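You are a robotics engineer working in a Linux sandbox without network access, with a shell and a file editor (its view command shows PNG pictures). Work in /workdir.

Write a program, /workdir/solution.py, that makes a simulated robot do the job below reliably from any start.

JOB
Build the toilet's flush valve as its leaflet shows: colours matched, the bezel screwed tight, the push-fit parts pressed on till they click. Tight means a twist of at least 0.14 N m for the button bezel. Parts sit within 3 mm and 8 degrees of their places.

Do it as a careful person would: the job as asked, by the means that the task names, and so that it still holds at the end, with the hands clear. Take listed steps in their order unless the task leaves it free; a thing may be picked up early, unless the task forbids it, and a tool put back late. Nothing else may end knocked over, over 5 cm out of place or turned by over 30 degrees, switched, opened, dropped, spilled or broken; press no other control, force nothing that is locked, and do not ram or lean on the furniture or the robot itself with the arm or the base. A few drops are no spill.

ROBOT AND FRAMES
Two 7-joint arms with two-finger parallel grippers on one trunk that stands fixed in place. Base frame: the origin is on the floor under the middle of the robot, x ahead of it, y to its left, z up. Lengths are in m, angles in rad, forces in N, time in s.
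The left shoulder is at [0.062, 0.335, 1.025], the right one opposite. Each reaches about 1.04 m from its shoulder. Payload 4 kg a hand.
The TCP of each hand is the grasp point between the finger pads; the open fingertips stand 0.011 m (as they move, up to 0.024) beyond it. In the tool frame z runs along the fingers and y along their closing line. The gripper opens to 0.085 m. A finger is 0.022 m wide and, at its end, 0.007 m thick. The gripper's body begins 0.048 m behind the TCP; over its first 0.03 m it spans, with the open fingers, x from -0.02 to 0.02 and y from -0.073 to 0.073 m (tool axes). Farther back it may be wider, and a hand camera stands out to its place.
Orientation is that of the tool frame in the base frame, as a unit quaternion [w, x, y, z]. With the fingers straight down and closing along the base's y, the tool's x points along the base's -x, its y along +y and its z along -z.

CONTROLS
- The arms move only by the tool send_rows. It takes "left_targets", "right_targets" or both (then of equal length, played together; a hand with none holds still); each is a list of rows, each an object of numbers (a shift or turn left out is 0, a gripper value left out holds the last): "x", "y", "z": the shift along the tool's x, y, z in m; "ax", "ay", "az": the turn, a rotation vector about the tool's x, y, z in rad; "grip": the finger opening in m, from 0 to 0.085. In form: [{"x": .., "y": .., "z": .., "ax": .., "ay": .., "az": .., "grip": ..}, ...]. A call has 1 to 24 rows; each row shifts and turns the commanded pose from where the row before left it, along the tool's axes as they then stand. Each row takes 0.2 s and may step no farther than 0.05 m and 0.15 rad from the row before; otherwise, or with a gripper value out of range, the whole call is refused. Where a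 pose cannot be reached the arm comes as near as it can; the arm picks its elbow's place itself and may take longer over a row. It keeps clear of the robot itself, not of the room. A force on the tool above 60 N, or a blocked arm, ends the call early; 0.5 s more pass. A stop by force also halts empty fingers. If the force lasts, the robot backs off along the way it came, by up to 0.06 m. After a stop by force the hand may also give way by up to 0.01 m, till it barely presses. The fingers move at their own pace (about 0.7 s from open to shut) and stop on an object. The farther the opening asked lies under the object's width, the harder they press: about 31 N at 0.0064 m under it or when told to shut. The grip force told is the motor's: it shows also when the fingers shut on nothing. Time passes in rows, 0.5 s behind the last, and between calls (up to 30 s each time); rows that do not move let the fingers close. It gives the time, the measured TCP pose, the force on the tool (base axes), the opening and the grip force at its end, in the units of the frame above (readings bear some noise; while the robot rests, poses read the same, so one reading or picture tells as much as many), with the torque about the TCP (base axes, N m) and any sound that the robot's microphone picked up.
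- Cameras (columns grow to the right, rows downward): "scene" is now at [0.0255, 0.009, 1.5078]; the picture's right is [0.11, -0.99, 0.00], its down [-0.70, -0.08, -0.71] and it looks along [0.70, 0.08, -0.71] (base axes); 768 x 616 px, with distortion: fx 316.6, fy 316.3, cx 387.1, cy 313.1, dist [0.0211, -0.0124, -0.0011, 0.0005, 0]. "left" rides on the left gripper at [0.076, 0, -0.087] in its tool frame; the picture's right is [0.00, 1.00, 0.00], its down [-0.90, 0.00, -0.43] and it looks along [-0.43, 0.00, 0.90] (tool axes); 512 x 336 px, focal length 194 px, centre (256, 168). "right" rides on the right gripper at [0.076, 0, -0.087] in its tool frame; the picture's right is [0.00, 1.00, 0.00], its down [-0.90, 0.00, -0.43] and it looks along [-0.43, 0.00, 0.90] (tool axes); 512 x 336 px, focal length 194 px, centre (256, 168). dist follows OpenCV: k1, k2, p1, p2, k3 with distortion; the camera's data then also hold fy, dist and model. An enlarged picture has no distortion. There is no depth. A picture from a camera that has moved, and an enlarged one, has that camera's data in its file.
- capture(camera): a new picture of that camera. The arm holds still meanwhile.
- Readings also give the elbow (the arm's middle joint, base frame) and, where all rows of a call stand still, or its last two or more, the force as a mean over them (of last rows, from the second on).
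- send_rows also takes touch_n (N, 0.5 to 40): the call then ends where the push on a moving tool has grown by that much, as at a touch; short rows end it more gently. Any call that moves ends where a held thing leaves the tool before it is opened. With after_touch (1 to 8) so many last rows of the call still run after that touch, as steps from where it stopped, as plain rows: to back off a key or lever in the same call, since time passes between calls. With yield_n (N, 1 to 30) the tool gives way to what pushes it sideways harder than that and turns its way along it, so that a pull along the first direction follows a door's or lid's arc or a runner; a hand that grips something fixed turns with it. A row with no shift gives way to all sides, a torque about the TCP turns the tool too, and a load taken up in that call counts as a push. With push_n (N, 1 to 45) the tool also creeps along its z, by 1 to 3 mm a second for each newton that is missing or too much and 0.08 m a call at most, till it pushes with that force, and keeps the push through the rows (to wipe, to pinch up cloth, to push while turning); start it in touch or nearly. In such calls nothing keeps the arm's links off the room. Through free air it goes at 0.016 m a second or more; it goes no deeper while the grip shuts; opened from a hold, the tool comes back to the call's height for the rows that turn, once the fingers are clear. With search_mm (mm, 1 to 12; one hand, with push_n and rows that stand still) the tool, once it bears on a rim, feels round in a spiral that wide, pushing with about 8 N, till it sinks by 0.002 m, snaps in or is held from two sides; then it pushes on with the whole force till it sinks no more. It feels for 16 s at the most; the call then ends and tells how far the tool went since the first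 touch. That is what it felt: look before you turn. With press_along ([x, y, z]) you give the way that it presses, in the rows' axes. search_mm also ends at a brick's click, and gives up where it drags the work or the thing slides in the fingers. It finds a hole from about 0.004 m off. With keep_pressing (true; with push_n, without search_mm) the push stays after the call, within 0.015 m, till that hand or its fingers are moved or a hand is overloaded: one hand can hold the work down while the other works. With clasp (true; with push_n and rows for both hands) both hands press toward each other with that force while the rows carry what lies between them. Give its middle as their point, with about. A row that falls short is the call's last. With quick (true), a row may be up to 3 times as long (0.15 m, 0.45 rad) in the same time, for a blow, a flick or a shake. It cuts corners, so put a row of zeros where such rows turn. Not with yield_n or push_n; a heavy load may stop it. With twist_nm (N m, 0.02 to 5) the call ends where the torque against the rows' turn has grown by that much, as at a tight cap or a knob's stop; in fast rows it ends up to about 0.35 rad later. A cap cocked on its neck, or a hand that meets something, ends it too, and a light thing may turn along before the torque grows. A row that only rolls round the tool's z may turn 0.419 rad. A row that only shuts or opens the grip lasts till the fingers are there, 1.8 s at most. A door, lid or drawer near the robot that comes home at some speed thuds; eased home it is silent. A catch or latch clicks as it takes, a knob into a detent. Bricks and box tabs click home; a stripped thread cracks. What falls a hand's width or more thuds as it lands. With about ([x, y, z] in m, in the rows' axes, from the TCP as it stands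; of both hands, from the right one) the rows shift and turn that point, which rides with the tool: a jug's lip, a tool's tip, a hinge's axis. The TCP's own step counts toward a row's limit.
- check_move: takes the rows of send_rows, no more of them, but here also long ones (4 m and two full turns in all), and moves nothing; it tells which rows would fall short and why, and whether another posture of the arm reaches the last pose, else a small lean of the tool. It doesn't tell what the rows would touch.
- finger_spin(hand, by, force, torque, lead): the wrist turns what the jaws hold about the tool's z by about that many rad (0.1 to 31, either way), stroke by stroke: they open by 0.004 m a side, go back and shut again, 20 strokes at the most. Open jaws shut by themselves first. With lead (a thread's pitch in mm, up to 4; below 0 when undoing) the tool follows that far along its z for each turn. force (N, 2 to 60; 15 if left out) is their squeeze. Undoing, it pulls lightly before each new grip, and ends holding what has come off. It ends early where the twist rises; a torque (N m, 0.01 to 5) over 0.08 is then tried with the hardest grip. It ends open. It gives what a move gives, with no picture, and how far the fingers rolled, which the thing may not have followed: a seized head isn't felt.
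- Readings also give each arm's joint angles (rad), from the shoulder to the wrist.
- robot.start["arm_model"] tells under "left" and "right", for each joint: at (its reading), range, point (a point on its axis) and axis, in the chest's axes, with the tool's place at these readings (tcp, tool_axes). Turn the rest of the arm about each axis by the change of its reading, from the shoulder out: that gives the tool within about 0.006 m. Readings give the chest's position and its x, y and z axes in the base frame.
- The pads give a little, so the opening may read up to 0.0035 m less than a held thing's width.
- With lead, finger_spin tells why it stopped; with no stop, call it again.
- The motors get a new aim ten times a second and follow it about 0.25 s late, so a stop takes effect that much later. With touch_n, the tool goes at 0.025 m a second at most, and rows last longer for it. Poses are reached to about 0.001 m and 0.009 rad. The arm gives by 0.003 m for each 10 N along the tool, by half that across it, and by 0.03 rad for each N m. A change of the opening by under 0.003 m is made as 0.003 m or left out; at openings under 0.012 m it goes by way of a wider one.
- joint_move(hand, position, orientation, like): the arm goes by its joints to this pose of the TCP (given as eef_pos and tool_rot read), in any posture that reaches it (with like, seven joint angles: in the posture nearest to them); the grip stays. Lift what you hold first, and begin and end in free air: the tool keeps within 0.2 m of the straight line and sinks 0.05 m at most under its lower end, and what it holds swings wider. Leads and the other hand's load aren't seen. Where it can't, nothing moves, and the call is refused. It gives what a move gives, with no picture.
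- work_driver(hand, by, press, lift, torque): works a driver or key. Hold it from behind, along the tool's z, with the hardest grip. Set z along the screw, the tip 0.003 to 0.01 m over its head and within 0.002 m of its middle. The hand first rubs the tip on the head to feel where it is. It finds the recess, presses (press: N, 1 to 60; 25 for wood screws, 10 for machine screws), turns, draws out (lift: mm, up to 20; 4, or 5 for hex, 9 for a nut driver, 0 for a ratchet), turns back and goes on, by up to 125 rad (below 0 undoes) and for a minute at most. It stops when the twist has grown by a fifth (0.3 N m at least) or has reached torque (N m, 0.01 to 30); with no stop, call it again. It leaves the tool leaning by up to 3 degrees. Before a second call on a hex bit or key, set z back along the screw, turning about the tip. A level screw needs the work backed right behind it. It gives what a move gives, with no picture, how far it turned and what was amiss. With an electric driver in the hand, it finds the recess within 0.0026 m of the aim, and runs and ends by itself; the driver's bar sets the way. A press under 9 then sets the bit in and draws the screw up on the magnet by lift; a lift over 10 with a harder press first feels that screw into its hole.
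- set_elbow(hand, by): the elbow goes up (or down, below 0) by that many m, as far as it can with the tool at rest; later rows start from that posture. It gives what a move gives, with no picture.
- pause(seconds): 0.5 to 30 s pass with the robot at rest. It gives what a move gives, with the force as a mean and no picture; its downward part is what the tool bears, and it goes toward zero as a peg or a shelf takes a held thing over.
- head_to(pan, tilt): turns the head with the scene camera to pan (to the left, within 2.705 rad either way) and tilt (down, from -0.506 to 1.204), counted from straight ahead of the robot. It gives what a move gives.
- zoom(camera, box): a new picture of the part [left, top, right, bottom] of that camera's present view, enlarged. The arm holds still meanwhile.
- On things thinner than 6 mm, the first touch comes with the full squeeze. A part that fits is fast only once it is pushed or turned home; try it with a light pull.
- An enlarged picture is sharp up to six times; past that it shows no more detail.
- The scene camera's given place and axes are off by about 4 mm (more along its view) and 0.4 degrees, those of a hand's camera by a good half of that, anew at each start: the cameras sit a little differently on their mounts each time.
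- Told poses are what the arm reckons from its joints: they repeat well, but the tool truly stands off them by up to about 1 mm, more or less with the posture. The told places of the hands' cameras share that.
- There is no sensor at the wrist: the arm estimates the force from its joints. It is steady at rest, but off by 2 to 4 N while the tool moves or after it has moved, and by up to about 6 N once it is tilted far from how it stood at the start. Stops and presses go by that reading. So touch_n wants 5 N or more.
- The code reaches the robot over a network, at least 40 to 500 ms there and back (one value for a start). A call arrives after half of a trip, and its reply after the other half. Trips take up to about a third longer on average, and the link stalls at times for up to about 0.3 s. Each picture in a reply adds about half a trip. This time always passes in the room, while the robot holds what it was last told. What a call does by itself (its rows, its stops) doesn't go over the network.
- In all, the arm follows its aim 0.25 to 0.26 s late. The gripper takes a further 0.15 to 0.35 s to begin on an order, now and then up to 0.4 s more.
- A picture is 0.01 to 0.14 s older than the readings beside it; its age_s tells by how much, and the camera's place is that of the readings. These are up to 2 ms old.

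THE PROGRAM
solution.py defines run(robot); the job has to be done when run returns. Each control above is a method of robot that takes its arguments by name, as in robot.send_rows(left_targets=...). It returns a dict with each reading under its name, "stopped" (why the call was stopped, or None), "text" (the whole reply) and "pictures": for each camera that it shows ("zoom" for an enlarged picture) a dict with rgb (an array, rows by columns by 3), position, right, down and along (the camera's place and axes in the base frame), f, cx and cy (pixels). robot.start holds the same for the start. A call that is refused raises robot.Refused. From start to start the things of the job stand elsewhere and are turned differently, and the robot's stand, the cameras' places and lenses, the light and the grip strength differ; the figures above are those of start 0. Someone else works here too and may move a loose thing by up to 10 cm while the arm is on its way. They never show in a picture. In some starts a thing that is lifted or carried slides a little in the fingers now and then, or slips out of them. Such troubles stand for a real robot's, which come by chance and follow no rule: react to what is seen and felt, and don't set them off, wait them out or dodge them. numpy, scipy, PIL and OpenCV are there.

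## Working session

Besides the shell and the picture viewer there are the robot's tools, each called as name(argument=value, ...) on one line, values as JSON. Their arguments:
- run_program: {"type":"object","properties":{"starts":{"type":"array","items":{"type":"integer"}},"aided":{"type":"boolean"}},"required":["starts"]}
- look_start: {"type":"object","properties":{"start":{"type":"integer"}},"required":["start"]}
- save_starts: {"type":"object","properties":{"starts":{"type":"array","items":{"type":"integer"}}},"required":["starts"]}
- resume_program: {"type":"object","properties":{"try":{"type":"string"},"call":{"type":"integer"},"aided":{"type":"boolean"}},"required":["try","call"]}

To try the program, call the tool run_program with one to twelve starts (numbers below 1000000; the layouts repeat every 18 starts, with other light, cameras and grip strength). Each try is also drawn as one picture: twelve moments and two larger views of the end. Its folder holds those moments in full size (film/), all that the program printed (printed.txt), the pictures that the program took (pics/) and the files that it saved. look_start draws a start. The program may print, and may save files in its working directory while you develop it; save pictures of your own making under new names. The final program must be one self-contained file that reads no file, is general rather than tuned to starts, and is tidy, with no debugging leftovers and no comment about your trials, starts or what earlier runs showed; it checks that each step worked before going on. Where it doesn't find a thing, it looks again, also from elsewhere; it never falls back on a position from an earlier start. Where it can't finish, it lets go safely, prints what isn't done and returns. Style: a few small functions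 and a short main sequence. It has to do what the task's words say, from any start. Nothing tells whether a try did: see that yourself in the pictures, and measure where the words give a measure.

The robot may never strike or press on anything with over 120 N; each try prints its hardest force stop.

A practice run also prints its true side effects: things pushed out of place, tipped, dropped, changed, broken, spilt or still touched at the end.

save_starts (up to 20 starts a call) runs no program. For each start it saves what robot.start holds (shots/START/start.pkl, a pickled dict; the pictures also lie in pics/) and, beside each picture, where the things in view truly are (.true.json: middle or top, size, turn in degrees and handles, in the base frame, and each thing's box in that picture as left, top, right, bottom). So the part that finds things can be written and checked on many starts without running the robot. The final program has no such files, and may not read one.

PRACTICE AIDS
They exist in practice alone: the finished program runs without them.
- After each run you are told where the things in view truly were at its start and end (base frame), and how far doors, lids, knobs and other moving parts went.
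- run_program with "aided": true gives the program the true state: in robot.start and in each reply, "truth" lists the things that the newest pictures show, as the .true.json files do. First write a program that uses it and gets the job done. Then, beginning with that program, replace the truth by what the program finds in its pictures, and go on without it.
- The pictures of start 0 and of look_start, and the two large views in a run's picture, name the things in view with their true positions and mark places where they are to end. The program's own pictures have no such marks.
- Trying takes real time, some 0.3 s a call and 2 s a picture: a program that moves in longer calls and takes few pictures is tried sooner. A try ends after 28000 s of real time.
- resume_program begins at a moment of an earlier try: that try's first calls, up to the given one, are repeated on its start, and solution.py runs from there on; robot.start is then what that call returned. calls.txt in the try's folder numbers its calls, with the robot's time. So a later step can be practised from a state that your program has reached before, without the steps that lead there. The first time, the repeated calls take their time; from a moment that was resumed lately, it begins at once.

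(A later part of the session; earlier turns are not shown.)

View /workdir/runs/002_start1/pics/000_scene.png

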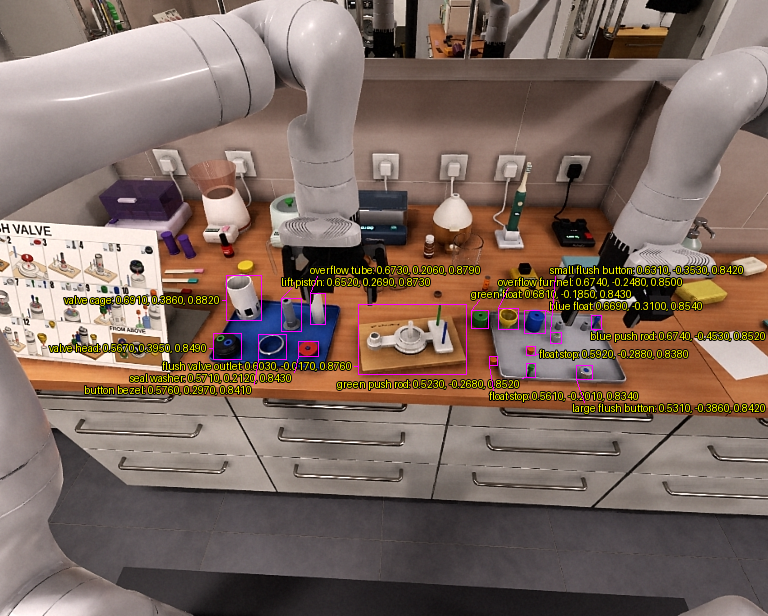

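```bash
cd /workdir; python3 -c "
import json
T={}
for s in range(18):
    d={}
    for c in ['scene','left','right']:
        for t in json.load(open(f'shots/{s}/pics/000_{c}.true.json'))['things']:
            d[(t['name'],tuple(t['centre']))]=t
    for t in d.values(): T.setdefault(t['name'],[]).append((s,t))
for n,l in T.items():
    print(n)
    for s,t in l: print('  ',s,t['centre'],t['size'],t['yaw'],t['tilt'],t['foot_top_z'],{k:v for k,v in t.items() if k not in ('name','centre','size','yaw','tilt','foot_top_z','box')} or '')
"
cat > solution.py <<'E'
import numpy as np
def run(robot):
    print([m for m in dir(robot) if not m.startswith('_')])
    r=robot.head_to(pan=0.85,tilt=0.6)
    print(r['text'])
    r=robot.capture(camera='scene')
    print(r['text'])
E
```

```text
flush valve outlet
   0 [0.667, 0.155, 0.876] [0.23, 0.14, 0.097] 28.0 0 [0.828, 0.925] 
   1 [0.603, -0.017, 0.876] [0.23, 0.14, 0.097] 100.0 0 [0.828, 0.925] 
   2 [0.572, 0.041, 0.876] [0.23, 0.14, 0.097] -18.0 0 [0.828, 0.925] 
   3 [0.65, -0.058, 0.876] [0.23, 0.14, 0.097] -87.0 0 [0.828, 0.925] 
   4 [0.619, 0.052, 0.876] [0.23, 0.14, 0.097] 85.0 0 [0.828, 0.925] 
   5 [0.588, -0.031, 0.876] [0.23, 0.14, 0.097] 113.0 0 [0.828, 0.925] 
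   6 [0.658, 0.195, 0.876] [0.23, 0.14, 0.097] 16.0 0 [0.828, 0.925] 
   7 [0.587, 0.135, 0.876] [0.23, 0.14, 0.097] 179.0 0 [0.828, 0.925] 
   8 [0.631, 0.126, 0.876] [0.23, 0.14, 0.097] -87.0 0 [0.828, 0.925] 
   9 [0.603, 0.029, 0.876] [0.23, 0.14, 0.097] 73.0 0 [0.828, 0.925] 
   10 [0.666, 0.045, 0.876] [0.23, 0.14, 0.097] 171.0 0 [0.828, 0.925] 
   11 [0.638, 0.054, 0.876] [0.23, 0.14, 0.097] 98.0 0 [0.828, 0.925] 
   12 [0.515, -0.033, 0.876] [0.23, 0.14, 0.097] -129.0 0 [0.828, 0.925] 
   13 [0.661, 0.098, 0.876] [0.23, 0.14, 0.097] -174.0 0 [0.828, 0.925] 
   14 [0.679, -0.079, 0.876] [0.23, 0.14, 0.097] 127.0 0 [0.828, 0.925] 
   15 [0.717, 0.112, 0.876] [0.23, 0.14, 0.097] -169.0 0 [0.828, 0.925] 
   16 [0.554, -0.055, 0.876] [0.23, 0.14, 0.097] -123.0 0 [0.828, 0.925] 
   17 [0.704, 0.047, 0.876] [0.23, 0.14, 0.097] 99.0 0 [0.828, 0.925] 
seal washer
   0 [0.602, 0.364, 0.843] [0.042, 0.042, 0.005] -92.0 0 [0.841, 0.846] 
   1 [0.571, 0.212, 0.843] [0.042, 0.042, 0.005] -93.0 0 [0.841, 0.846] 
   2 [0.518, 0.258, 0.843] [0.042, 0.042, 0.005] -90.0 0 [0.841, 0.846] 
   3 [0.553, 0.17, 0.843] [0.042, 0.042, 0.005] -90.0 0 [0.841, 0.846] 
   4 [0.568, 0.269, 0.843] [0.042, 0.042, 0.005] -87.0 0 [0.841, 0.846] 
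   5 [0.508, 0.186, 0.843] [0.042, 0.042, 0.005] -94.0 0 [0.841, 0.846] 
   6 [0.637, 0.382, 0.843] [0.042, 0.042, 0.005] -90.0 0 [0.841, 0.846] 
   7 [0.509, 0.3, 0.843] [0.042, 0.042, 0.005] -90.0 0 [0.841, 0.846] 
   8 [0.581, 0.323, 0.843] [0.042, 0.042, 0.005] -85.0 0 [0.841, 0.846] 
   9 [0.572, 0.279, 0.843] [0.042, 0.042, 0.005] -89.0 0 [0.841, 0.846] 
   10 [0.631, 0.303, 0.843] [0.042, 0.042, 0.005] -82.0 0 [0.841, 0.846] 
   11 [0.622, 0.279, 0.843] [0.042, 0.042, 0.005] -86.0 0 [0.841, 0.846] 
   12 [0.478, 0.187, 0.843] [0.042, 0.042, 0.005] -91.0 0 [0.841, 0.846] 
   13 [0.631, 0.324, 0.843] [0.042, 0.042, 0.005] -87.0 0 [0.841, 0.846] 
   14 [0.599, 0.167, 0.843] [0.042, 0.042, 0.005] -96.0 0 [0.841, 0.846] 
   15 [0.663, 0.368, 0.843] [0.042, 0.042, 0.005] -91.0 0 [0.841, 0.846] 
   16 [0.51, 0.15, 0.843] [0.042, 0.042, 0.005] -89.0 0 [0.841, 0.846] 
   17 [0.612, 0.272, 0.843] [0.042, 0.042, 0.005] -84.0 0 [0.841, 0.846] 
lift piston
   0 [0.676, 0.433, 0.873] [0.041, 0.041, 0.082] 111.0 0 [0.832, 0.914] 
   1 [0.652, 0.269, 0.873] [0.041, 0.041, 0.082] 178.0 0 [0.832, 0.914] 
   2 [0.643, 0.337, 0.873] [0.041, 0.041, 0.082] -11.0 0 [0.832, 0.914] 
   3 [0.637, 0.218, 0.873] [0.041, 0.041, 0.082] 93.0 0 [0.832, 0.914] 
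   4 [0.69, 0.328, 0.873] [0.041, 0.041, 0.082] -56.0 0 [0.832, 0.914] 
   5 [0.615, 0.264, 0.873] [0.041, 0.041, 0.082] -94.0 0 [0.832, 0.914] 
   6 [0.719, 0.47, 0.873] [0.041, 0.041, 0.082] -20.0 0 [0.832, 0.914] 
   7 [0.626, 0.354, 0.873] [0.041, 0.041, 0.082] -156.0 0 [0.832, 0.914] 
   8 [0.697, 0.389, 0.873] [0.041, 0.041, 0.082] -138.0 0 [0.832, 0.914] 
   9 [0.674, 0.365, 0.873] [0.041, 0.041, 0.082] -89.0 0 [0.832, 0.914] 
   10 [0.721, 0.401, 0.873] [0.041, 0.041, 0.082] -82.0 0 [0.832, 0.914] 
   11 [0.683, 0.36, 0.873] [0.041, 0.041, 0.082] -142.0 0 [0.832, 0.914] 
   12 [0.566, 0.248, 0.873] [0.041, 0.041, 0.082] -42.0 0 [0.832, 0.914] 
   13 [0.702, 0.39, 0.873] [0.041, 0.041, 0.082] 102.0 0 [0.832, 0.914] 
   14 [0.709, 0.241, 0.873] [0.041, 0.041, 0.082] -96.0 0 [0.832, 0.914] 
   15 [0.767, 0.452, 0.873] [0.041, 0.041, 0.082] -91.0 0 [0.832, 0.914] 
   16 [0.574, 0.221, 0.873] [0.041, 0.041, 0.082] -165.0 0 [0.832, 0.914] 
   17 [0.706, 0.367, 0.873] [0.041, 0.041, 0.082] -84.0 0 [0.832, 0.914] 
blue float
   0 [0.71, -0.163, 0.854] [0.035, 0.035, 0.044] -78.0 0 [0.832, 0.876] 
   1 [0.669, -0.31, 0.854] [0.035, 0.035, 0.044] -90.0 0 [0.832, 0.876] 
   2 [0.625, -0.268, 0.854] [0.035, 0.035, 0.044] -89.0 0 [0.832, 0.876] 
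   3 [0.64, -0.374, 0.854] [0.035, 0.035, 0.044] -19.0 0 [0.832, 0.876] 
   4 [0.595, -0.251, 0.854] [0.035, 0.035, 0.044] -116.0 0 [0.832, 0.876] 
   5 [0.563, -0.231, 0.85] [0.035, 0.035, 0.044] -143.0 0 [0.828, 0.872] 
   6 [0.698, -0.189, 0.854] [0.035, 0.035, 0.044] 163.0 0 [0.832, 0.876] 
   7 [0.6, -0.213, 0.854] [0.035, 0.035, 0.044] -88.0 0 [0.832, 0.876] 
   8 [0.653, -0.08, 0.85] [0.035, 0.035, 0.044] 37.0 0 [0.828, 0.872] 
   9 [0.596, -0.268, 0.854] [0.035, 0.035, 0.044] 12.0 0 [0.832, 0.876] 
   10 [0.683, -0.218, 0.854] [0.035, 0.035, 0.044] -111.0 0 [0.832, 0.876] 
   11 [0.613, -0.181, 0.854] [0.035, 0.035, 0.044] 59.0 0 [0.832, 0.876] 
   12 [0.574, -0.386, 0.854] [0.035, 0.035, 0.044] -90.0 0 [0.832, 0.876] 
   13 [0.667, -0.083, 0.85] [0.035, 0.035, 0.044] 108.0 0 [0.828, 0.872] 
   14 [0.716, -0.376, 0.854] [0.035, 0.035, 0.044] -18.0 0 [0.832, 0.876] 
   15 [0.714, -0.169, 0.854] [0.035, 0.035, 0.044] 178.0 0 [0.832, 0.876] 
   16 [0.572, -0.377, 0.854] [0.035, 0.035, 0.044] -11.0 0 [0.832, 0.876] 
   17 [0.716, -0.241, 0.854] [0.035, 0.035, 0.044] 84.0 0 [0.832, 0.876] 
blue push rod
   0 [0.614, -0.22, 0.852] [0.012, 0.012, 0.04] 145.0 0 [0.832, 0.872] 
   1 [0.674, -0.453, 0.852] [0.012, 0.012, 0.04] -166.0 0 [0.832, 0.872] 
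   2 [0.491, -0.28, 0.852] [0.012, 0.012, 0.04] 175.0 0 [0.832, 0.872] 
   3 [0.632, -0.42, 0.852] [0.012, 0.012, 0.04] 150.0 0 [0.832, 0.872] 
   4 [0.687, -0.343, 0.852] [0.012, 0.012, 0.04] -50.0 0 [0.832, 0.872] 
   5 [0.679, -0.471, 0.833] [0.012, 0.012, 0.04] -32.0 84 [0.823, 0.843] 
   6 [0.594, -0.132, 0.852] [0.012, 0.012, 0.04] 132.0 0 [0.832, 0.872] 
   7 [0.563, -0.34, 0.852] [0.012, 0.012, 0.04] 170.0 0 [0.832, 0.872] 
   8 [0.707, -0.317, 0.852] [0.012, 0.012, 0.04] -58.0 0 [0.832, 0.872] 
   9 [0.689, -0.273, 0.852] [0.012, 0.012, 0.04] -118.0 0 [0.832, 0.872] 
   10 [0.666, -0.312, 0.852] [0.012, 0.012, 0.04] 132.0 0 [0.832, 0.872] 
   11 [0.719, -0.32, 0.852] [0.012, 0.012, 0.04] -90.0 0 [0.832, 0.872] 
   12 [0.524, -0.396, 0.852] [0.012, 0.012, 0.04] 40.0 0 [0.832, 0.872] 
   13 [0.637, -0.247, 0.852] [0.012, 0.012, 0.04] 159.0 0 [0.832, 0.872] 
   14 [0.75, -0.483, 0.852] [0.012, 0.012, 0.04] -33.0 0 [0.832, 0.872] 
   15 [0.729, -0.307, 0.852] [0.012, 0.012, 0.04] -77.0 0 [0.832, 0.872] 
   16 [0.502, -0.509, 0.852] [0.012, 0.012, 0.04] 94.0 0 [0.832, 0.872] 
   17 [0.593, -0.372, 0.852] [0.012, 0.012, 0.04] -144.0 0 [0.832, 0.872] 
green float
   0 [0.684, -0.108, 0.847] [0.035, 0.035, 0.03] 4.0 0 [0.832, 0.862] 
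   1 [0.681, -0.185, 0.843] [0.035, 0.035, 0.03] 37.0 0 [0.828, 0.858] 
   2 [0.539, -0.253, 0.847] [0.035, 0.035, 0.03] -50.0 0 [0.832, 0.862] 
   3 [0.609, -0.3, 0.847] [0.035, 0.035, 0.03] -90.0 0 [0.832, 0.862] 
   4 [0.58, -0.131, 0.843] [0.035, 0.035, 0.03] -137.0 0 [0.828, 0.858] 
   5 [0.57, -0.335, 0.847] [0.035, 0.035, 0.03] 6.0 0 [0.832, 0.862] 
   6 [0.695, -0.033, 0.843] [0.035, 0.035, 0.03] -99.0 0 [0.828, 0.858] 
   7 [0.539, -0.155, 0.847] [0.035, 0.035, 0.03] -88.0 0 [0.832, 0.862] 
   8 [0.623, -0.163, 0.847] [0.035, 0.035, 0.03] -92.0 0 [0.832, 0.862] 
   9 [0.609, -0.2, 0.847] [0.035, 0.035, 0.03] -90.0 0 [0.832, 0.862] 
   10 [0.659, -0.15, 0.847] [0.035, 0.035, 0.03] -90.0 0 [0.832, 0.862] 
   11 [0.609, -0.26, 0.847] [0.035, 0.035, 0.03] -149.0 0 [0.832, 0.862] 
   12 [0.518, -0.24, 0.843] [0.035, 0.035, 0.03] 100.0 0 [0.828, 0.858] 
   13 [0.597, -0.086, 0.843] [0.035, 0.035, 0.03] 178.0 0 [0.828, 0.858] 
   14 [0.653, -0.321, 0.847] [0.035, 0.035, 0.03] -10.0 0 [0.832, 0.862] 
   15 [0.692, -0.11, 0.847] [0.035, 0.035, 0.03] -88.0 0 [0.832, 0.862] 
   16 [0.542, -0.31, 0.847] [0.035, 0.035, 0.03] -3.0 0 [0.832, 0.862] 
   17 [0.602, -0.278, 0.847] [0.035, 0.035, 0.03] -28.0 0 [0.832, 0.862] 
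green push rod
   0 [0.65, -0.324, 0.842] [0.012, 0.012, 0.04] 146.0 118 [0.825, 0.859] 
   1 [0.523, -0.268, 0.852] [0.012, 0.012, 0.04] -109.0 0 [0.832, 0.872] 
   2 [0.485, -0.221, 0.852] [0.012, 0.012, 0.04] -153.0 0 [0.832, 0.872] 
   3 [0.526, -0.326, 0.852] [0.012, 0.012, 0.04] 154.0 0 [0.832, 0.872] 
   4 [0.519, -0.318, 0.852] [0.012, 0.012, 0.04] 12.0 0 [0.832, 0.872] 
   5 [0.472, -0.508, 0.852] [0.012, 0.012, 0.04] -147.0 0 [0.832, 0.872] 
   6 [0.696, -0.314, 0.852] [0.012, 0.012, 0.04] 92.0 0 [0.832, 0.872] 
   7 [0.488, -0.274, 0.852] [0.012, 0.012, 0.04] 7.0 0 [0.832, 0.872] 
   8 [0.616, -0.343, 0.852] [0.012, 0.012, 0.04] -83.0 0 [0.832, 0.872] 
   9 [0.544, -0.38, 0.852] [0.012, 0.012, 0.04] 107.0 0 [0.832, 0.872] 
   10 [0.753, -0.276, 0.852] [0.012, 0.012, 0.04] 162.0 0 [0.832, 0.872] 
   11 [0.571, -0.311, 0.852] [0.012, 0.012, 0.04] -16.0 0 [0.832, 0.872] 
   12 [0.448, -0.415, 0.852] [0.012, 0.012, 0.04] -109.0 0 [0.832, 0.872] 
   13 [0.691, -0.295, 0.852] [0.012, 0.012, 0.04] -143.0 0 [0.832, 0.872] 
   14 [0.746, -0.423, 0.852] [0.012, 0.012, 0.04] 156.0 0 [0.832, 0.872] 
   15 [0.615, -0.253, 0.852] [0.012, 0.012, 0.04] -86.0 0 [0.832, 0.872] 
   16 [0.55, -0.503, 0.852] [0.012, 0.012, 0.04] -71.0 0 [0.832, 0.872] 
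   17 [0.644, -0.375, 0.852] [0.012, 0.012, 0.04] 52.0 0 [0.832, 0.872] 
valve cage
   0 [0.707, 0.515, 0.861] [0.057, 0.057, 0.1] 140.0 90 [0.831, 0.89] 
   1 [0.691, 0.386, 0.882] [0.057, 0.057, 0.1] 146.0 0 [0.832, 0.932] 
   2 [0.621, 0.428, 0.882] [0.057, 0.057, 0.1] -90.0 0 [0.832, 0.932] 
   3 [0.654, 0.341, 0.882] [0.057, 0.057, 0.1] -90.0 0 [0.832, 0.932] 
   4 [0.643, 0.449, 0.861] [0.057, 0.057, 0.1] -54.0 90 [0.832, 0.889] 
   5 [0.62, 0.349, 0.882] [0.057, 0.057, 0.1] -94.0 0 [0.832, 0.932] 
   6 [0.738, 0.552, 0.882] [0.057, 0.057, 0.1] -90.0 0 [0.832, 0.932] 
   7 [0.61, 0.47, 0.882] [0.057, 0.057, 0.1] -90.0 0 [0.832, 0.932] 
   8 [0.668, 0.501, 0.882] [0.057, 0.057, 0.1] -85.0 0 [0.832, 0.932] 
   9 [0.685, 0.438, 0.86] [0.057, 0.057, 0.1] 45.0 90 [0.832, 0.889] 
   10 [0.692, 0.495, 0.86] [0.057, 0.057, 0.1] 68.0 90 [0.832, 0.889] 
   11 [0.712, 0.455, 0.882] [0.057, 0.057, 0.1] -86.0 0 [0.832, 0.932] 
   12 [0.582, 0.356, 0.882] [0.057, 0.057, 0.1] -91.0 0 [0.832, 0.932] 
   13 [0.723, 0.5, 0.882] [0.057, 0.057, 0.1] -87.0 0 [0.832, 0.932] 
   14 [0.718, 0.326, 0.882] [0.057, 0.057, 0.1] -96.0 0 [0.832, 0.932] 
   15 [0.768, 0.537, 0.882] [0.057, 0.057, 0.1] -91.0 0 [0.832, 0.932] 
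   16 [0.604, 0.139, 0.882] [0.057, 0.057, 0.1] -29.0 0 [0.832, 0.932] 
   17 [0.677, 0.46, 0.86] [0.057, 0.057, 0.1] 67.0 90 [0.832, 0.889] 
valve head
   0 [0.607, 0.534, 0.849] [0.057, 0.057, 0.034] -92.0 0 [0.832, 0.866] 
   1 [0.567, 0.395, 0.849] [0.057, 0.057, 0.034] 62.0 0 [0.832, 0.866] 
   2 [0.519, 0.428, 0.849] [0.057, 0.057, 0.034] -90.0 0 [0.832, 0.866] 
   3 [0.552, 0.34, 0.849] [0.057, 0.057, 0.034] -90.0 0 [0.832, 0.866] 
   4 [0.559, 0.438, 0.849] [0.057, 0.057, 0.034] -87.0 0 [0.832, 0.866] 
   5 [0.532, 0.349, 0.849] [0.057, 0.057, 0.034] 99.0 0 [0.832, 0.866] 
   6 [0.636, 0.552, 0.849] [0.057, 0.057, 0.034] -90.0 0 [0.832, 0.866] 
   7 [0.49, 0.479, 0.849] [0.057, 0.057, 0.034] 46.0 0 [0.832, 0.866] 
   8 [0.566, 0.492, 0.849] [0.057, 0.057, 0.034] -85.0 0 [0.832, 0.866] 
   9 [0.571, 0.449, 0.849] [0.057, 0.057, 0.034] -89.0 0 [0.832, 0.866] 
   10 [0.608, 0.471, 0.849] [0.057, 0.057, 0.034] -82.0 0 [0.832, 0.866] 
   11 [0.588, 0.449, 0.849] [0.057, 0.057, 0.034] 170.0 1 [0.832, 0.867] 
   12 [0.48, 0.357, 0.849] [0.057, 0.057, 0.034] -91.0 0 [0.832, 0.866] 
   13 [0.63, 0.511, 0.849] [0.057, 0.057, 0.034] -83.0 1 [0.832, 0.867] 
   14 [0.616, 0.336, 0.849] [0.057, 0.057, 0.034] -96.0 0 [0.832, 0.866] 
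   15 [0.666, 0.538, 0.849] [0.057, 0.057, 0.034] -91.0 0 [0.832, 0.866] 
   16 [0.524, 0.331, 0.849] [0.057, 0.057, 0.034] -70.0 0 [0.832, 0.866] 
   17 [0.596, 0.441, 0.849] [0.057, 0.057, 0.034] -84.0 0 [0.832, 0.866] 
button bezel
   0 [0.605, 0.449, 0.841] [0.057, 0.057, 0.018] -92.0 0 [0.832, 0.85] 
   1 [0.576, 0.297, 0.841] [0.057, 0.057, 0.018] -93.0 0 [0.832, 0.85] 
   2 [0.518, 0.343, 0.841] [0.057, 0.057, 0.018] -90.0 0 [0.832, 0.85] 
   3 [0.552, 0.255, 0.841] [0.057, 0.057, 0.018] -90.0 0 [0.832, 0.85] 
   4 [0.548, 0.35, 0.841] [0.057, 0.057, 0.018] -93.0 0 [0.832, 0.85] 
   5 [0.513, 0.271, 0.841] [0.057, 0.057, 0.018] -94.0 0 [0.832, 0.85] 
   6 [0.637, 0.467, 0.841] [0.057, 0.057, 0.018] -90.0 0 [0.832, 0.85] 
   7 [0.511, 0.367, 0.841] [0.057, 0.057, 0.018] -4.0 0 [0.832, 0.85] 
   8 [0.595, 0.41, 0.841] [0.057, 0.057, 0.018] 94.0 0 [0.832, 0.85] 
   9 [0.563, 0.367, 0.841] [0.057, 0.057, 0.018] 87.0 0 [0.832, 0.85] 
   10 [0.648, 0.388, 0.841] [0.057, 0.057, 0.018] 133.0 0 [0.832, 0.85] 
   11 [0.609, 0.356, 0.841] [0.057, 0.057, 0.018] -76.0 0 [0.832, 0.85] 
   12 [0.479, 0.272, 0.841] [0.057, 0.057, 0.018] -91.0 0 [0.832, 0.85] 
   13 [0.613, 0.411, 0.841] [0.057, 0.057, 0.018] -85.0 0 [0.832, 0.85] 
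   14 [0.608, 0.251, 0.841] [0.057, 0.057, 0.018] -96.0 0 [0.832, 0.85] 
   15 [0.665, 0.453, 0.841] [0.057, 0.057, 0.018] -91.0 0 [0.832, 0.85] 
   16 [0.508, 0.235, 0.841] [0.057, 0.057, 0.018] -89.0 0 [0.832, 0.85] 
   17 [0.621, 0.355, 0.841] [0.057, 0.057, 0.018] 171.0 0 [0.832, 0.85] 
overflow tube
   0 [0.694, 0.336, 0.879] [0.028, 0.028, 0.095] -119.0 0 [0.832, 0.927] 
   1 [0.673, 0.206, 0.879] [0.028, 0.028, 0.095] -93.0 0 [0.832, 0.927] 
   2 [0.592, 0.233, 0.879] [0.028, 0.028, 0.095] -118.0 0 [0.832, 0.927] 
   3 [0.631, 0.152, 0.879] [0.028, 0.028, 0.095] -178.0 0 [0.832, 0.927] 
   4 [0.645, 0.26, 0.879] [0.028, 0.028, 0.095] -81.0 0 [0.832, 0.927] 
   5 [0.623, 0.155, 0.879] [0.028, 0.028, 0.095] 0.0 0 [0.832, 0.927] 
   6 [0.722, 0.356, 0.846] [0.028, 0.028, 0.095] 92.0 90 [0.832, 0.86] 
   7 [0.611, 0.3, 0.879] [0.028, 0.028, 0.095] -90.0 0 [0.832, 0.927] 
   8 [0.682, 0.331, 0.879] [0.028, 0.028, 0.095] -85.0 0 [0.832, 0.927] 
   9 [0.674, 0.28, 0.879] [0.028, 0.028, 0.095] -89.0 0 [0.832, 0.927] 
   10 [0.732, 0.317, 0.879] [0.028, 0.028, 0.095] -82.0 0 [0.832, 0.927] 
   11 [0.7, 0.265, 0.879] [0.028, 0.028, 0.095] -92.0 0 [0.832, 0.927] 
   12 [0.58, 0.186, 0.879] [0.028, 0.028, 0.095] -91.0 0 [0.832, 0.927] 
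   13 [0.733, 0.33, 0.879] [0.028, 0.028, 0.095] -87.0 0 [0.832, 0.927] 
   14 [0.677, 0.146, 0.879] [0.028, 0.028, 0.095] -39.0 0 [0.832, 0.927] 
   15 [0.765, 0.367, 0.879] [0.028, 0.028, 0.095] -91.0 0 [0.832, 0.927] 
   16 [0.639, 0.211, 0.879] [0.028, 0.028, 0.095] -128.0 0 [0.832, 0.927] 
   17 [0.737, 0.32, 0.879] [0.028, 0.028, 0.095] -163.0 0 [0.832, 0.927] 
overflow funnel
   0 [0.596, -0.081, 0.85] [0.041, 0.041, 0.036] 24.0 0 [0.832, 0.868] 
   1 [0.674, -0.248, 0.85] [0.041, 0.041, 0.036] -90.0 0 [0.832, 0.868] 
   2 [0.63, -0.205, 0.85] [0.041, 0.041, 0.036] -89.0 0 [0.832, 0.868] 
   3 [0.59, -0.231, 0.846] [0.041, 0.041, 0.036] 173.0 0 [0.828, 0.864] 
   4 [0.65, -0.136, 0.846] [0.041, 0.041, 0.036] -105.0 0 [0.828, 0.864] 
   5 [0.624, -0.34, 0.85] [0.041, 0.041, 0.036] 176.0 0 [0.832, 0.868] 
   6 [0.724, -0.098, 0.85] [0.041, 0.041, 0.036] -90.0 0 [0.832, 0.868] 
   7 [0.604, -0.151, 0.85] [0.041, 0.041, 0.036] -88.0 0 [0.832, 0.868] 
   8 [0.616, -0.221, 0.85] [0.041, 0.041, 0.036] -14.0 0 [0.832, 0.868] 
   9 [0.672, -0.22, 0.85] [0.041, 0.041, 0.036] -28.0 0 [0.832, 0.868] 
   10 [0.724, -0.148, 0.85] [0.041, 0.041, 0.036] -90.0 0 [0.832, 0.868] 
   11 [0.724, -0.198, 0.85] [0.041, 0.041, 0.036] -90.0 0 [0.832, 0.868] 
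   12 [0.463, -0.23, 0.846] [0.041, 0.041, 0.036] 86.0 0 [0.828, 0.864] 
   13 [0.691, -0.222, 0.85] [0.041, 0.041, 0.036] 176.0 0 [0.832, 0.868] 
   14 [0.724, -0.298, 0.85] [0.041, 0.041, 0.036] -90.0 0 [0.832, 0.868] 
   15 [0.757, -0.106, 0.85] [0.041, 0.041, 0.036] -88.0 0 [0.832, 0.868] 
   16 [0.63, -0.33, 0.85] [0.041, 0.041, 0.036] -99.0 0 [0.832, 0.868] 
   17 [0.716, -0.134, 0.846] [0.041, 0.041, 0.036] 36.0 0 [0.828, 0.864] 
float stop
   0 [0.641, -0.156, 0.838] [0.016, 0.016, 0.013] 20.0 0 [0.832, 0.845] 
   0 [0.687, -0.04, 0.834] [0.016, 0.016, 0.013] -19.0 0 [0.828, 0.841] 
   1 [0.561, -0.201, 0.834] [0.016, 0.016, 0.013] 82.0 0 [0.828, 0.841] 
   1 [0.592, -0.288, 0.838] [0.016, 0.016, 0.013] -67.0 0 [0.832, 0.845] 
   2 [0.599, -0.133, 0.834] [0.016, 0.016, 0.013] 14.0 0 [0.828, 0.841] 
   2 [0.511, -0.182, 0.838] [0.016, 0.016, 0.013] -2.0 0 [0.832, 0.845] 
   3 [0.658, -0.243, 0.834] [0.016, 0.016, 0.013] -137.0 0 [0.828, 0.841] 
   3 [0.545, -0.388, 0.838] [0.016, 0.016, 0.013] 22.0 0 [0.832, 0.845] 
   4 [0.596, -0.191, 0.838] [0.016, 0.016, 0.013] 14.0 0 [0.832, 0.845] 
   4 [0.658, -0.227, 0.838] [0.016, 0.016, 0.013] -147.0 0 [0.832, 0.845] 
   5 [0.519, -0.301, 0.838] [0.016, 0.016, 0.013] -124.0 0 [0.832, 0.845] 
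   5 [0.588, -0.388, 0.838] [0.016, 0.016, 0.013] -34.0 0 [0.832, 0.845] 
   6 [0.67, -0.084, 0.838] [0.016, 0.016, 0.013] 95.0 0 [0.832, 0.845] 
   6 [0.596, -0.035, 0.834] [0.016, 0.016, 0.013] 88.0 0 [0.828, 0.841] 
   7 [0.514, -0.087, 0.834] [0.016, 0.016, 0.013] -150.0 0 [0.828, 0.841] 
   7 [0.497, -0.214, 0.838] [0.016, 0.016, 0.013] -23.0 0 [0.832, 0.845] 
   8 [0.671, -0.149, 0.838] [0.016, 0.016, 0.013] -27.0 0 [0.832, 0.845] 
   8 [0.582, -0.149, 0.838] [0.016, 0.016, 0.013] 51.0 0 [0.832, 0.845] 
   9 [0.552, -0.215, 0.838] [0.016, 0.016, 0.013] -90.0 0 [0.832, 0.845] 
   9 [0.589, -0.131, 0.834] [0.016, 0.016, 0.013] 116.0 0 [0.828, 0.841] 
   10 [0.71, -0.089, 0.834] [0.016, 0.016, 0.013] 141.0 0 [0.828, 0.841] 
   10 [0.602, -0.215, 0.838] [0.016, 0.016, 0.013] -90.0 0 [0.832, 0.845] 
   11 [0.654, -0.132, 0.834] [0.016, 0.016, 0.013] -104.0 0 [0.828, 0.841] 
   11 [0.674, -0.269, 0.838] [0.016, 0.016, 0.013] 117.0 0 [0.832, 0.845] 
   12 [0.526, -0.353, 0.838] [0.016, 0.016, 0.013] -57.0 0 [0.832, 0.845] 
   12 [0.46, -0.367, 0.838] [0.016, 0.016, 0.013] -39.0 0 [0.832, 0.845] 
   13 [0.595, -0.141, 0.838] [0.016, 0.016, 0.013] -24.0 0 [0.832, 0.845] 
   13 [0.629, -0.205, 0.838] [0.016, 0.016, 0.013] 46.0 0 [0.832, 0.845] 
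   14 [0.71, -0.245, 0.834] [0.016, 0.016, 0.013] 37.0 0 [0.828, 0.841] 
   14 [0.601, -0.246, 0.834] [0.016, 0.016, 0.013] 157.0 0 [0.828, 0.841] 
   15 [0.673, -0.043, 0.834] [0.016, 0.016, 0.013] -5.0 0 [0.828, 0.841] 
   15 [0.649, -0.17, 0.838] [0.016, 0.016, 0.013] -44.0 0 [0.832, 0.845] 
   16 [0.57, -0.234, 0.834] [0.016, 0.016, 0.013] -119.0 0 [0.828, 0.841] 
   16 [0.499, -0.379, 0.838] [0.016, 0.016, 0.013] -99.0 0 [0.832, 0.845] 
   17 [0.657, -0.267, 0.838] [0.016, 0.016, 0.013] 136.0 0 [0.832, 0.845] 
   17 [0.607, -0.177, 0.838] [0.016, 0.016, 0.013] -125.0 0 [0.832, 0.845] 
large flush button
   0 [0.672, -0.268, 0.842] [0.025, 0.025, 0.02] -95.0 0 [0.832, 0.852] 
   1 [0.531, -0.386, 0.842] [0.025, 0.025, 0.02] 30.0 0 [0.832, 0.852] 
   2 [0.582, -0.328, 0.842] [0.025, 0.025, 0.02] 135.0 0 [0.832, 0.852] 
   3 [0.614, -0.494, 0.842] [0.025, 0.025, 0.02] 31.0 0 [0.832, 0.852] 
   4 [0.638, -0.394, 0.842] [0.025, 0.025, 0.02] -114.0 0 [0.832, 0.852] 
   5 [0.647, -0.389, 0.842] [0.025, 0.025, 0.02] 8.0 0 [0.832, 0.852] 
   6 [0.667, -0.277, 0.842] [0.025, 0.025, 0.02] -127.0 0 [0.832, 0.852] 
   7 [0.538, -0.255, 0.842] [0.025, 0.025, 0.02] -65.0 0 [0.832, 0.852] 
   8 [0.545, -0.277, 0.842] [0.025, 0.025, 0.02] 21.0 0 [0.832, 0.852] 
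   9 [0.675, -0.399, 0.842] [0.025, 0.025, 0.02] -79.0 0 [0.832, 0.852] 
   10 [0.603, -0.274, 0.842] [0.025, 0.025, 0.02] 83.0 0 [0.832, 0.852] 
   11 [0.582, -0.37, 0.842] [0.025, 0.025, 0.02] -134.0 0 [0.832, 0.852] 
   12 [0.523, -0.507, 0.842] [0.025, 0.025, 0.02] 0.0 0 [0.832, 0.852] 
   13 [0.582, -0.283, 0.842] [0.025, 0.025, 0.02] 22.0 0 [0.832, 0.852] 
   14 [0.607, -0.473, 0.842] [0.025, 0.025, 0.02] 165.0 0 [0.832, 0.852] 
   15 [0.684, -0.297, 0.842] [0.025, 0.025, 0.02] 70.0 0 [0.832, 0.852] 
   16 [0.536, -0.421, 0.842] [0.025, 0.025, 0.02] -4.0 0 [0.832, 0.852] 
   17 [0.691, -0.376, 0.842] [0.025, 0.025, 0.02] 7.0 0 [0.832, 0.852] 
small flush button
   0 [0.735, -0.288, 0.842] [0.018, 0.018, 0.02] -158.0 0 [0.832, 0.852] 
   1 [0.631, -0.353, 0.842] [0.018, 0.018, 0.02] -50.0 0 [0.832, 0.852] 
   2 [0.587, -0.416, 0.842] [0.018, 0.018, 0.02] -54.0 0 [0.832, 0.852] 
   3 [0.701, -0.464, 0.842] [0.018, 0.018, 0.02] 86.0 0 [0.832, 0.852] 
   4 [0.559, -0.314, 0.842] [0.018, 0.018, 0.02] -67.0 0 [0.832, 0.852] 
   5 [0.577, -0.472, 0.842] [0.018, 0.018, 0.02] 149.0 0 [0.832, 0.852] 
   6 [0.578, -0.2, 0.842] [0.018, 0.018, 0.02] -79.0 0 [0.832, 0.852] 
   7 [0.637, -0.333, 0.842] [0.018, 0.018, 0.02] 68.0 0 [0.832, 0.852] 
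   8 [0.675, -0.313, 0.842] [0.018, 0.018, 0.02] 75.0 0 [0.832, 0.852] 
   9 [0.611, -0.375, 0.842] [0.018, 0.018, 0.02] -114.0 0 [0.832, 0.852] 
   10 [0.692, -0.358, 0.842] [0.018, 0.018, 0.02] 153.0 0 [0.832, 0.852] 
   11 [0.686, -0.335, 0.842] [0.018, 0.018, 0.02] -12.0 0 [0.832, 0.852] 
   12 [0.457, -0.502, 0.842] [0.018, 0.018, 0.02] 165.0 0 [0.832, 0.852] 
   13 [0.582, -0.183, 0.842] [0.018, 0.018, 0.02] 62.0 0 [0.832, 0.852] 
   14 [0.676, -0.505, 0.842] [0.018, 0.018, 0.02] 167.0 0 [0.832, 0.852] 
   15 [0.744, -0.257, 0.842] [0.018, 0.018, 0.02] 158.0 0 [0.832, 0.852] 
   16 [0.575, -0.428, 0.842] [0.018, 0.018, 0.02] 155.0 0 [0.832, 0.852] 
   17 [0.642, -0.409, 0.842] [0.018, 0.018, 0.02] -11.0 0 [0.832, 0.852] 
```

run_program(starts=[0])

```text
start 0: the program ran to its end; ended at 2 s after 2 calls; force stops 0; side effects: none; picture: runs/003_start0/film.png
truly, at the start (base frame, m): flush valve outlet middle [0.667, 0.155, 0.876], turned 28.0 degrees; seal washer middle [0.602, 0.364, 0.843], turned -92.0 degrees; lift piston middle [0.676, 0.433, 0.873], turned 111.0 degrees; blue float middle [0.71, -0.163, 0.854], turned -78.0 degrees; blue push rod middle [0.614, -0.22, 0.852], turned 145.0 degrees; green float middle [0.684, -0.108, 0.847], turned 4.0 degrees; green push rod middle [0.65, -0.324, 0.842], turned 146.0 degrees; valve cage middle [0.707, 0.515, 0.861], turned 140.0 degrees; valve head middle [0.607, 0.534, 0.849], turned -92.0 degrees; button bezel middle [0.605, 0.449, 0.841], turned -92.0 degrees; overflow tube middle [0.694, 0.336, 0.879], turned -119.0 degrees; overflow funnel middle [0.596, -0.081, 0.85], turned 24.0 degrees; float stop middle [0.641, -0.156, 0.838], turned 20.0 degrees; float stop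 middle [0.687, -0.04, 0.834], turned -19.0 degrees; large flush button middle [0.672, -0.268, 0.842], turned -95.0 degrees; small flush button middle [0.735, -0.288, 0.842], turned -158.0 degrees
truly, at the end (base frame, m): flush valve outlet middle [0.667, 0.155, 0.876], turned 28.0 degrees; seal washer middle [0.602, 0.364, 0.843], turned -92.0 degrees; lift piston middle [0.676, 0.433, 0.873], turned 111.0 degrees; blue float middle [0.71, -0.163, 0.854], turned -78.0 degrees; blue push rod middle [0.614, -0.22, 0.852], turned 145.0 degrees; green float middle [0.684, -0.108, 0.847], turned 4.0 degrees; green push rod middle [0.65, -0.324, 0.842], turned 146.0 degrees; valve cage middle [0.707, 0.515, 0.861], turned 140.0 degrees; valve head middle [0.607, 0.534, 0.849], turned -92.0 degrees; button bezel middle [0.605, 0.449, 0.841], turned -92.0 degrees; overflow tube middle [0.694, 0.336, 0.879], turned -119.0 degrees; overflow funnel middle [0.596, -0.081, 0.85], turned 24.0 degrees; float stop middle [0.641, -0.156, 0.838], turned 20.0 degrees; float stop middle [0.687, -0.04, 0.834], turned -19.0 degrees; large flush button middle [0.672, -0.268, 0.842], turned -95.0 degrees; small flush button middle [0.735, -0.288, 0.842], turned -158.0 degrees
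['Refused', 'start']
time_s: 1.7
left_eef_pos: [0.3615, 0.1034, 1.1509]
left_tool_rot: [0.0, 0.0, 1.0, 0.001]
left_ft_force: [0.2, 0.4, -0.1]
left_wrist_torque: [-0.08, 0.04, -0.01]
left_width: 0.0853
left_grasp_force: 0.1
left_joint angles: [0.473, 0.161, -0.211, 1.351, 0.035, 1.635, 2.463]
left_elbow: [0.1211, 0.3049, 1.4399]
right_eef_pos: [0.4155, -0.1966, 1.0898]
right_tool_rot: [0.0, 0.0, 1.0, 0.0]
right_ft_force: [0.0, 0.0, 0.0]
right_wrist_torque: [-0.01, 0.0, 0.0]
right_width: 0.0853
right_grasp_force: 0.0
right_joint angles: [-0.496, 0.365, -1.208, 1.513, 0.34, 1.497, 2.428]
right_elbow: [0.182, -0.4071, 1.4199]
chest position: [0.0002, 0.0001, 1.0248]
chest axes: [[1.0, 0.0, 0.0], [0.0, 1.0, 0.0], [0.0, 0.0, 1.0]]
head pan, tilt: [0.85, 0.599]
taken
```

```bash
cd /workdir; ls -R runs/003_start0; cat runs/003_start0/calls.txt; python3 -c "
from PIL import Image
ims=[Image.open(f'shots/{s}/pics/000_scene.png').crop((0,170,768,440)) for s in range(18)]
for k in range(2):
    W=Image.new('RGB',(768*2,270*5))
    for i,im in enumerate(ims[k*9:k*9+9]): W.paste(im,((i%2)*768,(i//2)*270))
    W.save(f'/tmp/m{k}.png')
"
```

```text
runs/003_start0:
calls.txt
film
film.png
pics
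printed.txt
solution.py

runs/003_start0/film:
00_0s.png
01_0s.png
02_0s.png
03_2s.png
04_2s.png
05_2s.png
06_2s.png
07_2s.png
08_2s.png
09_2s.png
10_2s.png
11_2s.png

runs/003_start0/pics:
000_left.json
000_left.png
000_right.json
000_right.png
000_scene.json
000_scene.png
002_scene.json
002_scene.png
1 1.7 s head_to
2 2.0 s capture
```

View /workdir/runs/003_start0/film.png

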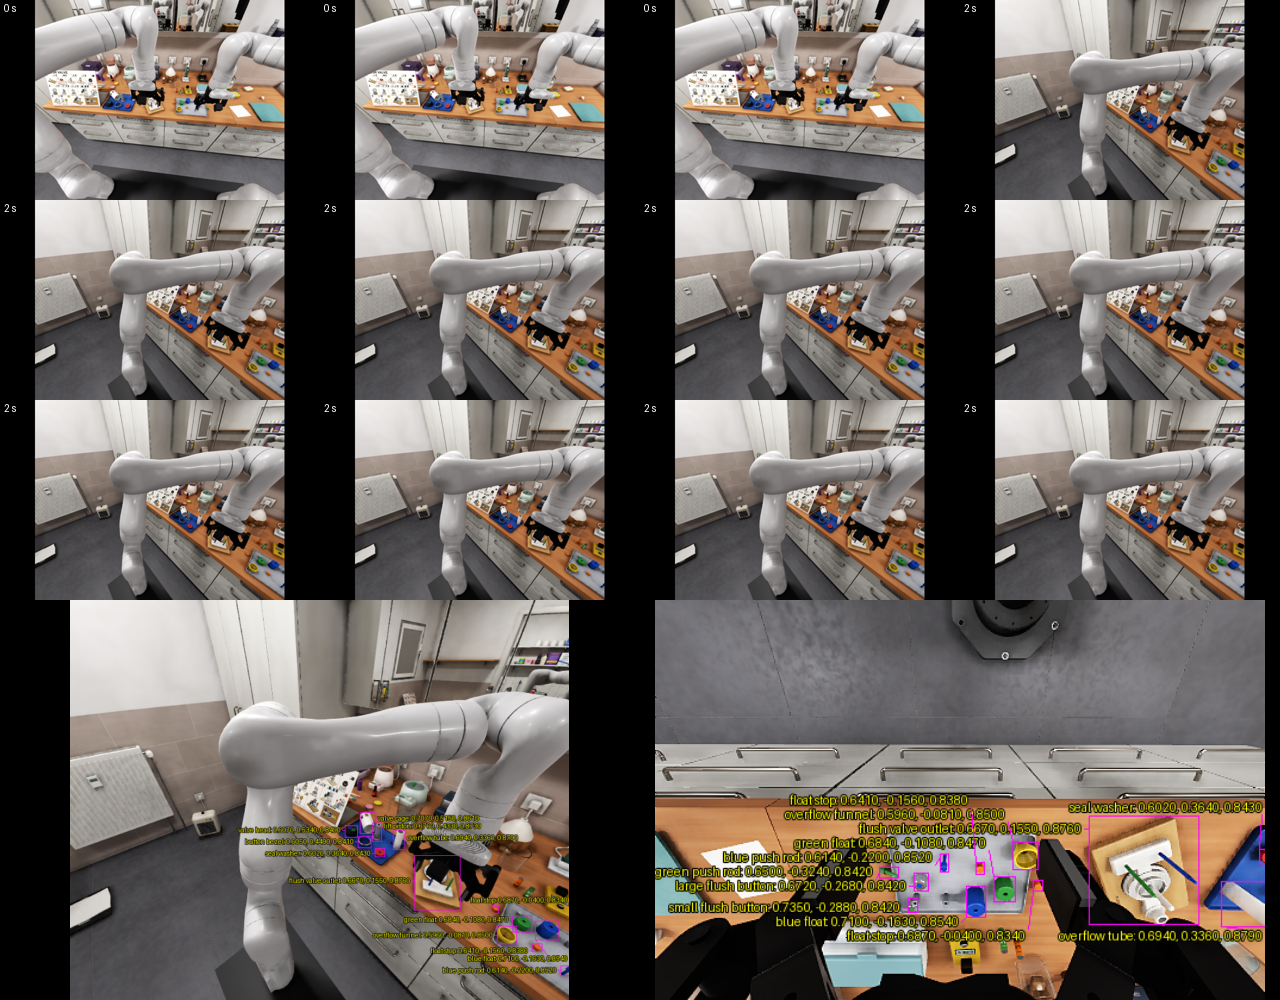

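View /tmp/m0.png

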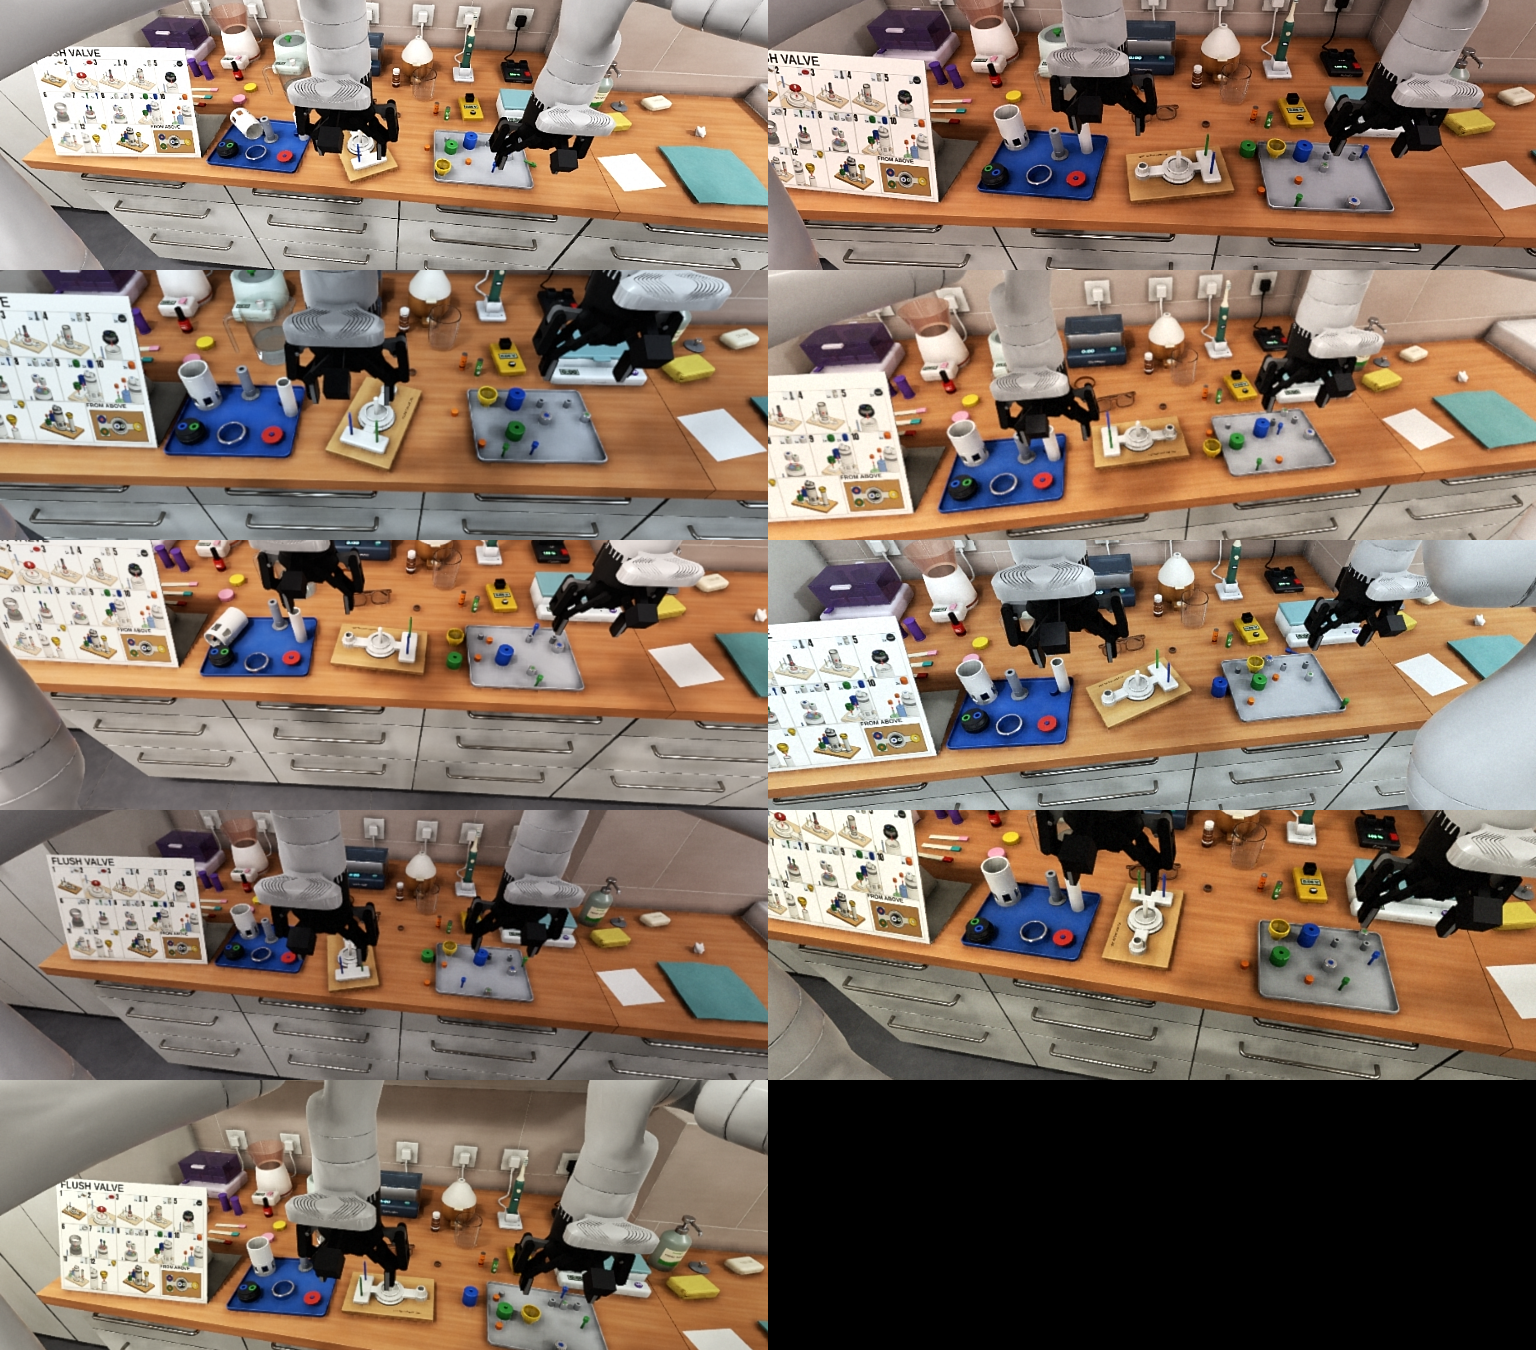

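```bash
cd /workdir; cat > solution.py <<'E'
import numpy as np
def run(robot):
    r=robot.zoom(camera='scene',box=[50,265,220,400])
    print(r['text']); print({k:v for k,v in r['pictures']['zoom'].items() if k!='rgb'}, r['pictures']['zoom']['rgb'].shape)
    for b in ([55,280,135,340],[130,280,215,340],[55,330,135,395],[130,330,215,395]):
        robot.zoom(camera='scene',box=b)
    robot.zoom(camera='scene',box=[220,315,340,400])
    robot.zoom(camera='scene',box=[335,325,445,410])
    robot.zoom(camera='scene',box=[455,350,615,450])
E
```

```text
(no output)
```

run_program(starts=[8])

```text
start 8: the program ran to its end; ended at 1 s after 8 calls; force stops 0; side effects: none; picture: runs/004_start8/film.png
truly, at the start (base frame, m): flush valve outlet middle [0.631, 0.126, 0.876], turned -87.0 degrees; seal washer middle [0.581, 0.323, 0.843], turned -85.0 degrees; lift piston middle [0.697, 0.389, 0.873], turned -138.0 degrees; blue float middle [0.653, -0.08, 0.85], turned 37.0 degrees; blue push rod middle [0.707, -0.317, 0.852], turned -58.0 degrees; green float middle [0.623, -0.163, 0.847], turned -92.0 degrees; green push rod middle [0.616, -0.343, 0.852], turned -83.0 degrees; valve cage middle [0.668, 0.501, 0.882], turned -85.0 degrees; valve head middle [0.566, 0.492, 0.849], turned -85.0 degrees; button bezel middle [0.595, 0.41, 0.841], turned 94.0 degrees; overflow tube middle [0.682, 0.331, 0.879], turned -85.0 degrees; overflow funnel middle [0.616, -0.221, 0.85], turned -14.0 degrees; float stop middle [0.671, -0.149, 0.838], turned -27.0 degrees; float stop middle [0.582, -0.149, 0.838], turned 51.0 degrees; large flush button middle [0.545, -0.277, 0.842], turned 21.0 degrees; small flush button middle [0.675, -0.313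, 0.842], turned 75.0 degrees
truly, at the end (base frame, m): flush valve outlet middle [0.631, 0.126, 0.876], turned -87.0 degrees; seal washer middle [0.581, 0.323, 0.843], turned -85.0 degrees; lift piston middle [0.697, 0.389, 0.873], turned -138.0 degrees; blue float middle [0.653, -0.08, 0.85], turned 37.0 degrees; blue push rod middle [0.707, -0.317, 0.852], turned -58.0 degrees; green float middle [0.623, -0.163, 0.847], turned -92.0 degrees; green push rod middle [0.616, -0.343, 0.852], turned -83.0 degrees; valve cage middle [0.668, 0.501, 0.882], turned -85.0 degrees; valve head middle [0.566, 0.492, 0.849], turned -85.0 degrees; button bezel middle [0.595, 0.41, 0.841], turned 94.0 degrees; overflow tube middle [0.682, 0.331, 0.879], turned -85.0 degrees; overflow funnel middle [0.616, -0.221, 0.85], turned -14.0 degrees; float stop middle [0.671, -0.149, 0.838], turned -27.0 degrees; float stop middle [0.582, -0.149, 0.838], turned 51.0 degrees; large flush button middle [0.545, -0.277, 0.842], turned 21.0 degrees; small flush button middle [0.675, -0.313, 0.842], turned 75.0 degrees
4.56 times; it has an f, cx and cy of its own
{'position': array([0.0311, 0.016 , 1.5214]), 'right': array([ 0.1811, -0.9835,  0.    ]), 'down': array([-0.5781, -0.1064, -0.809 ]), 'along': array([ 0.7956,  0.1465, -0.5878]), 'f': 1535.1, 'cx': 1526.1, 'cy': 218.4, 'age_s': 0.016} (614, 768, 3)
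```

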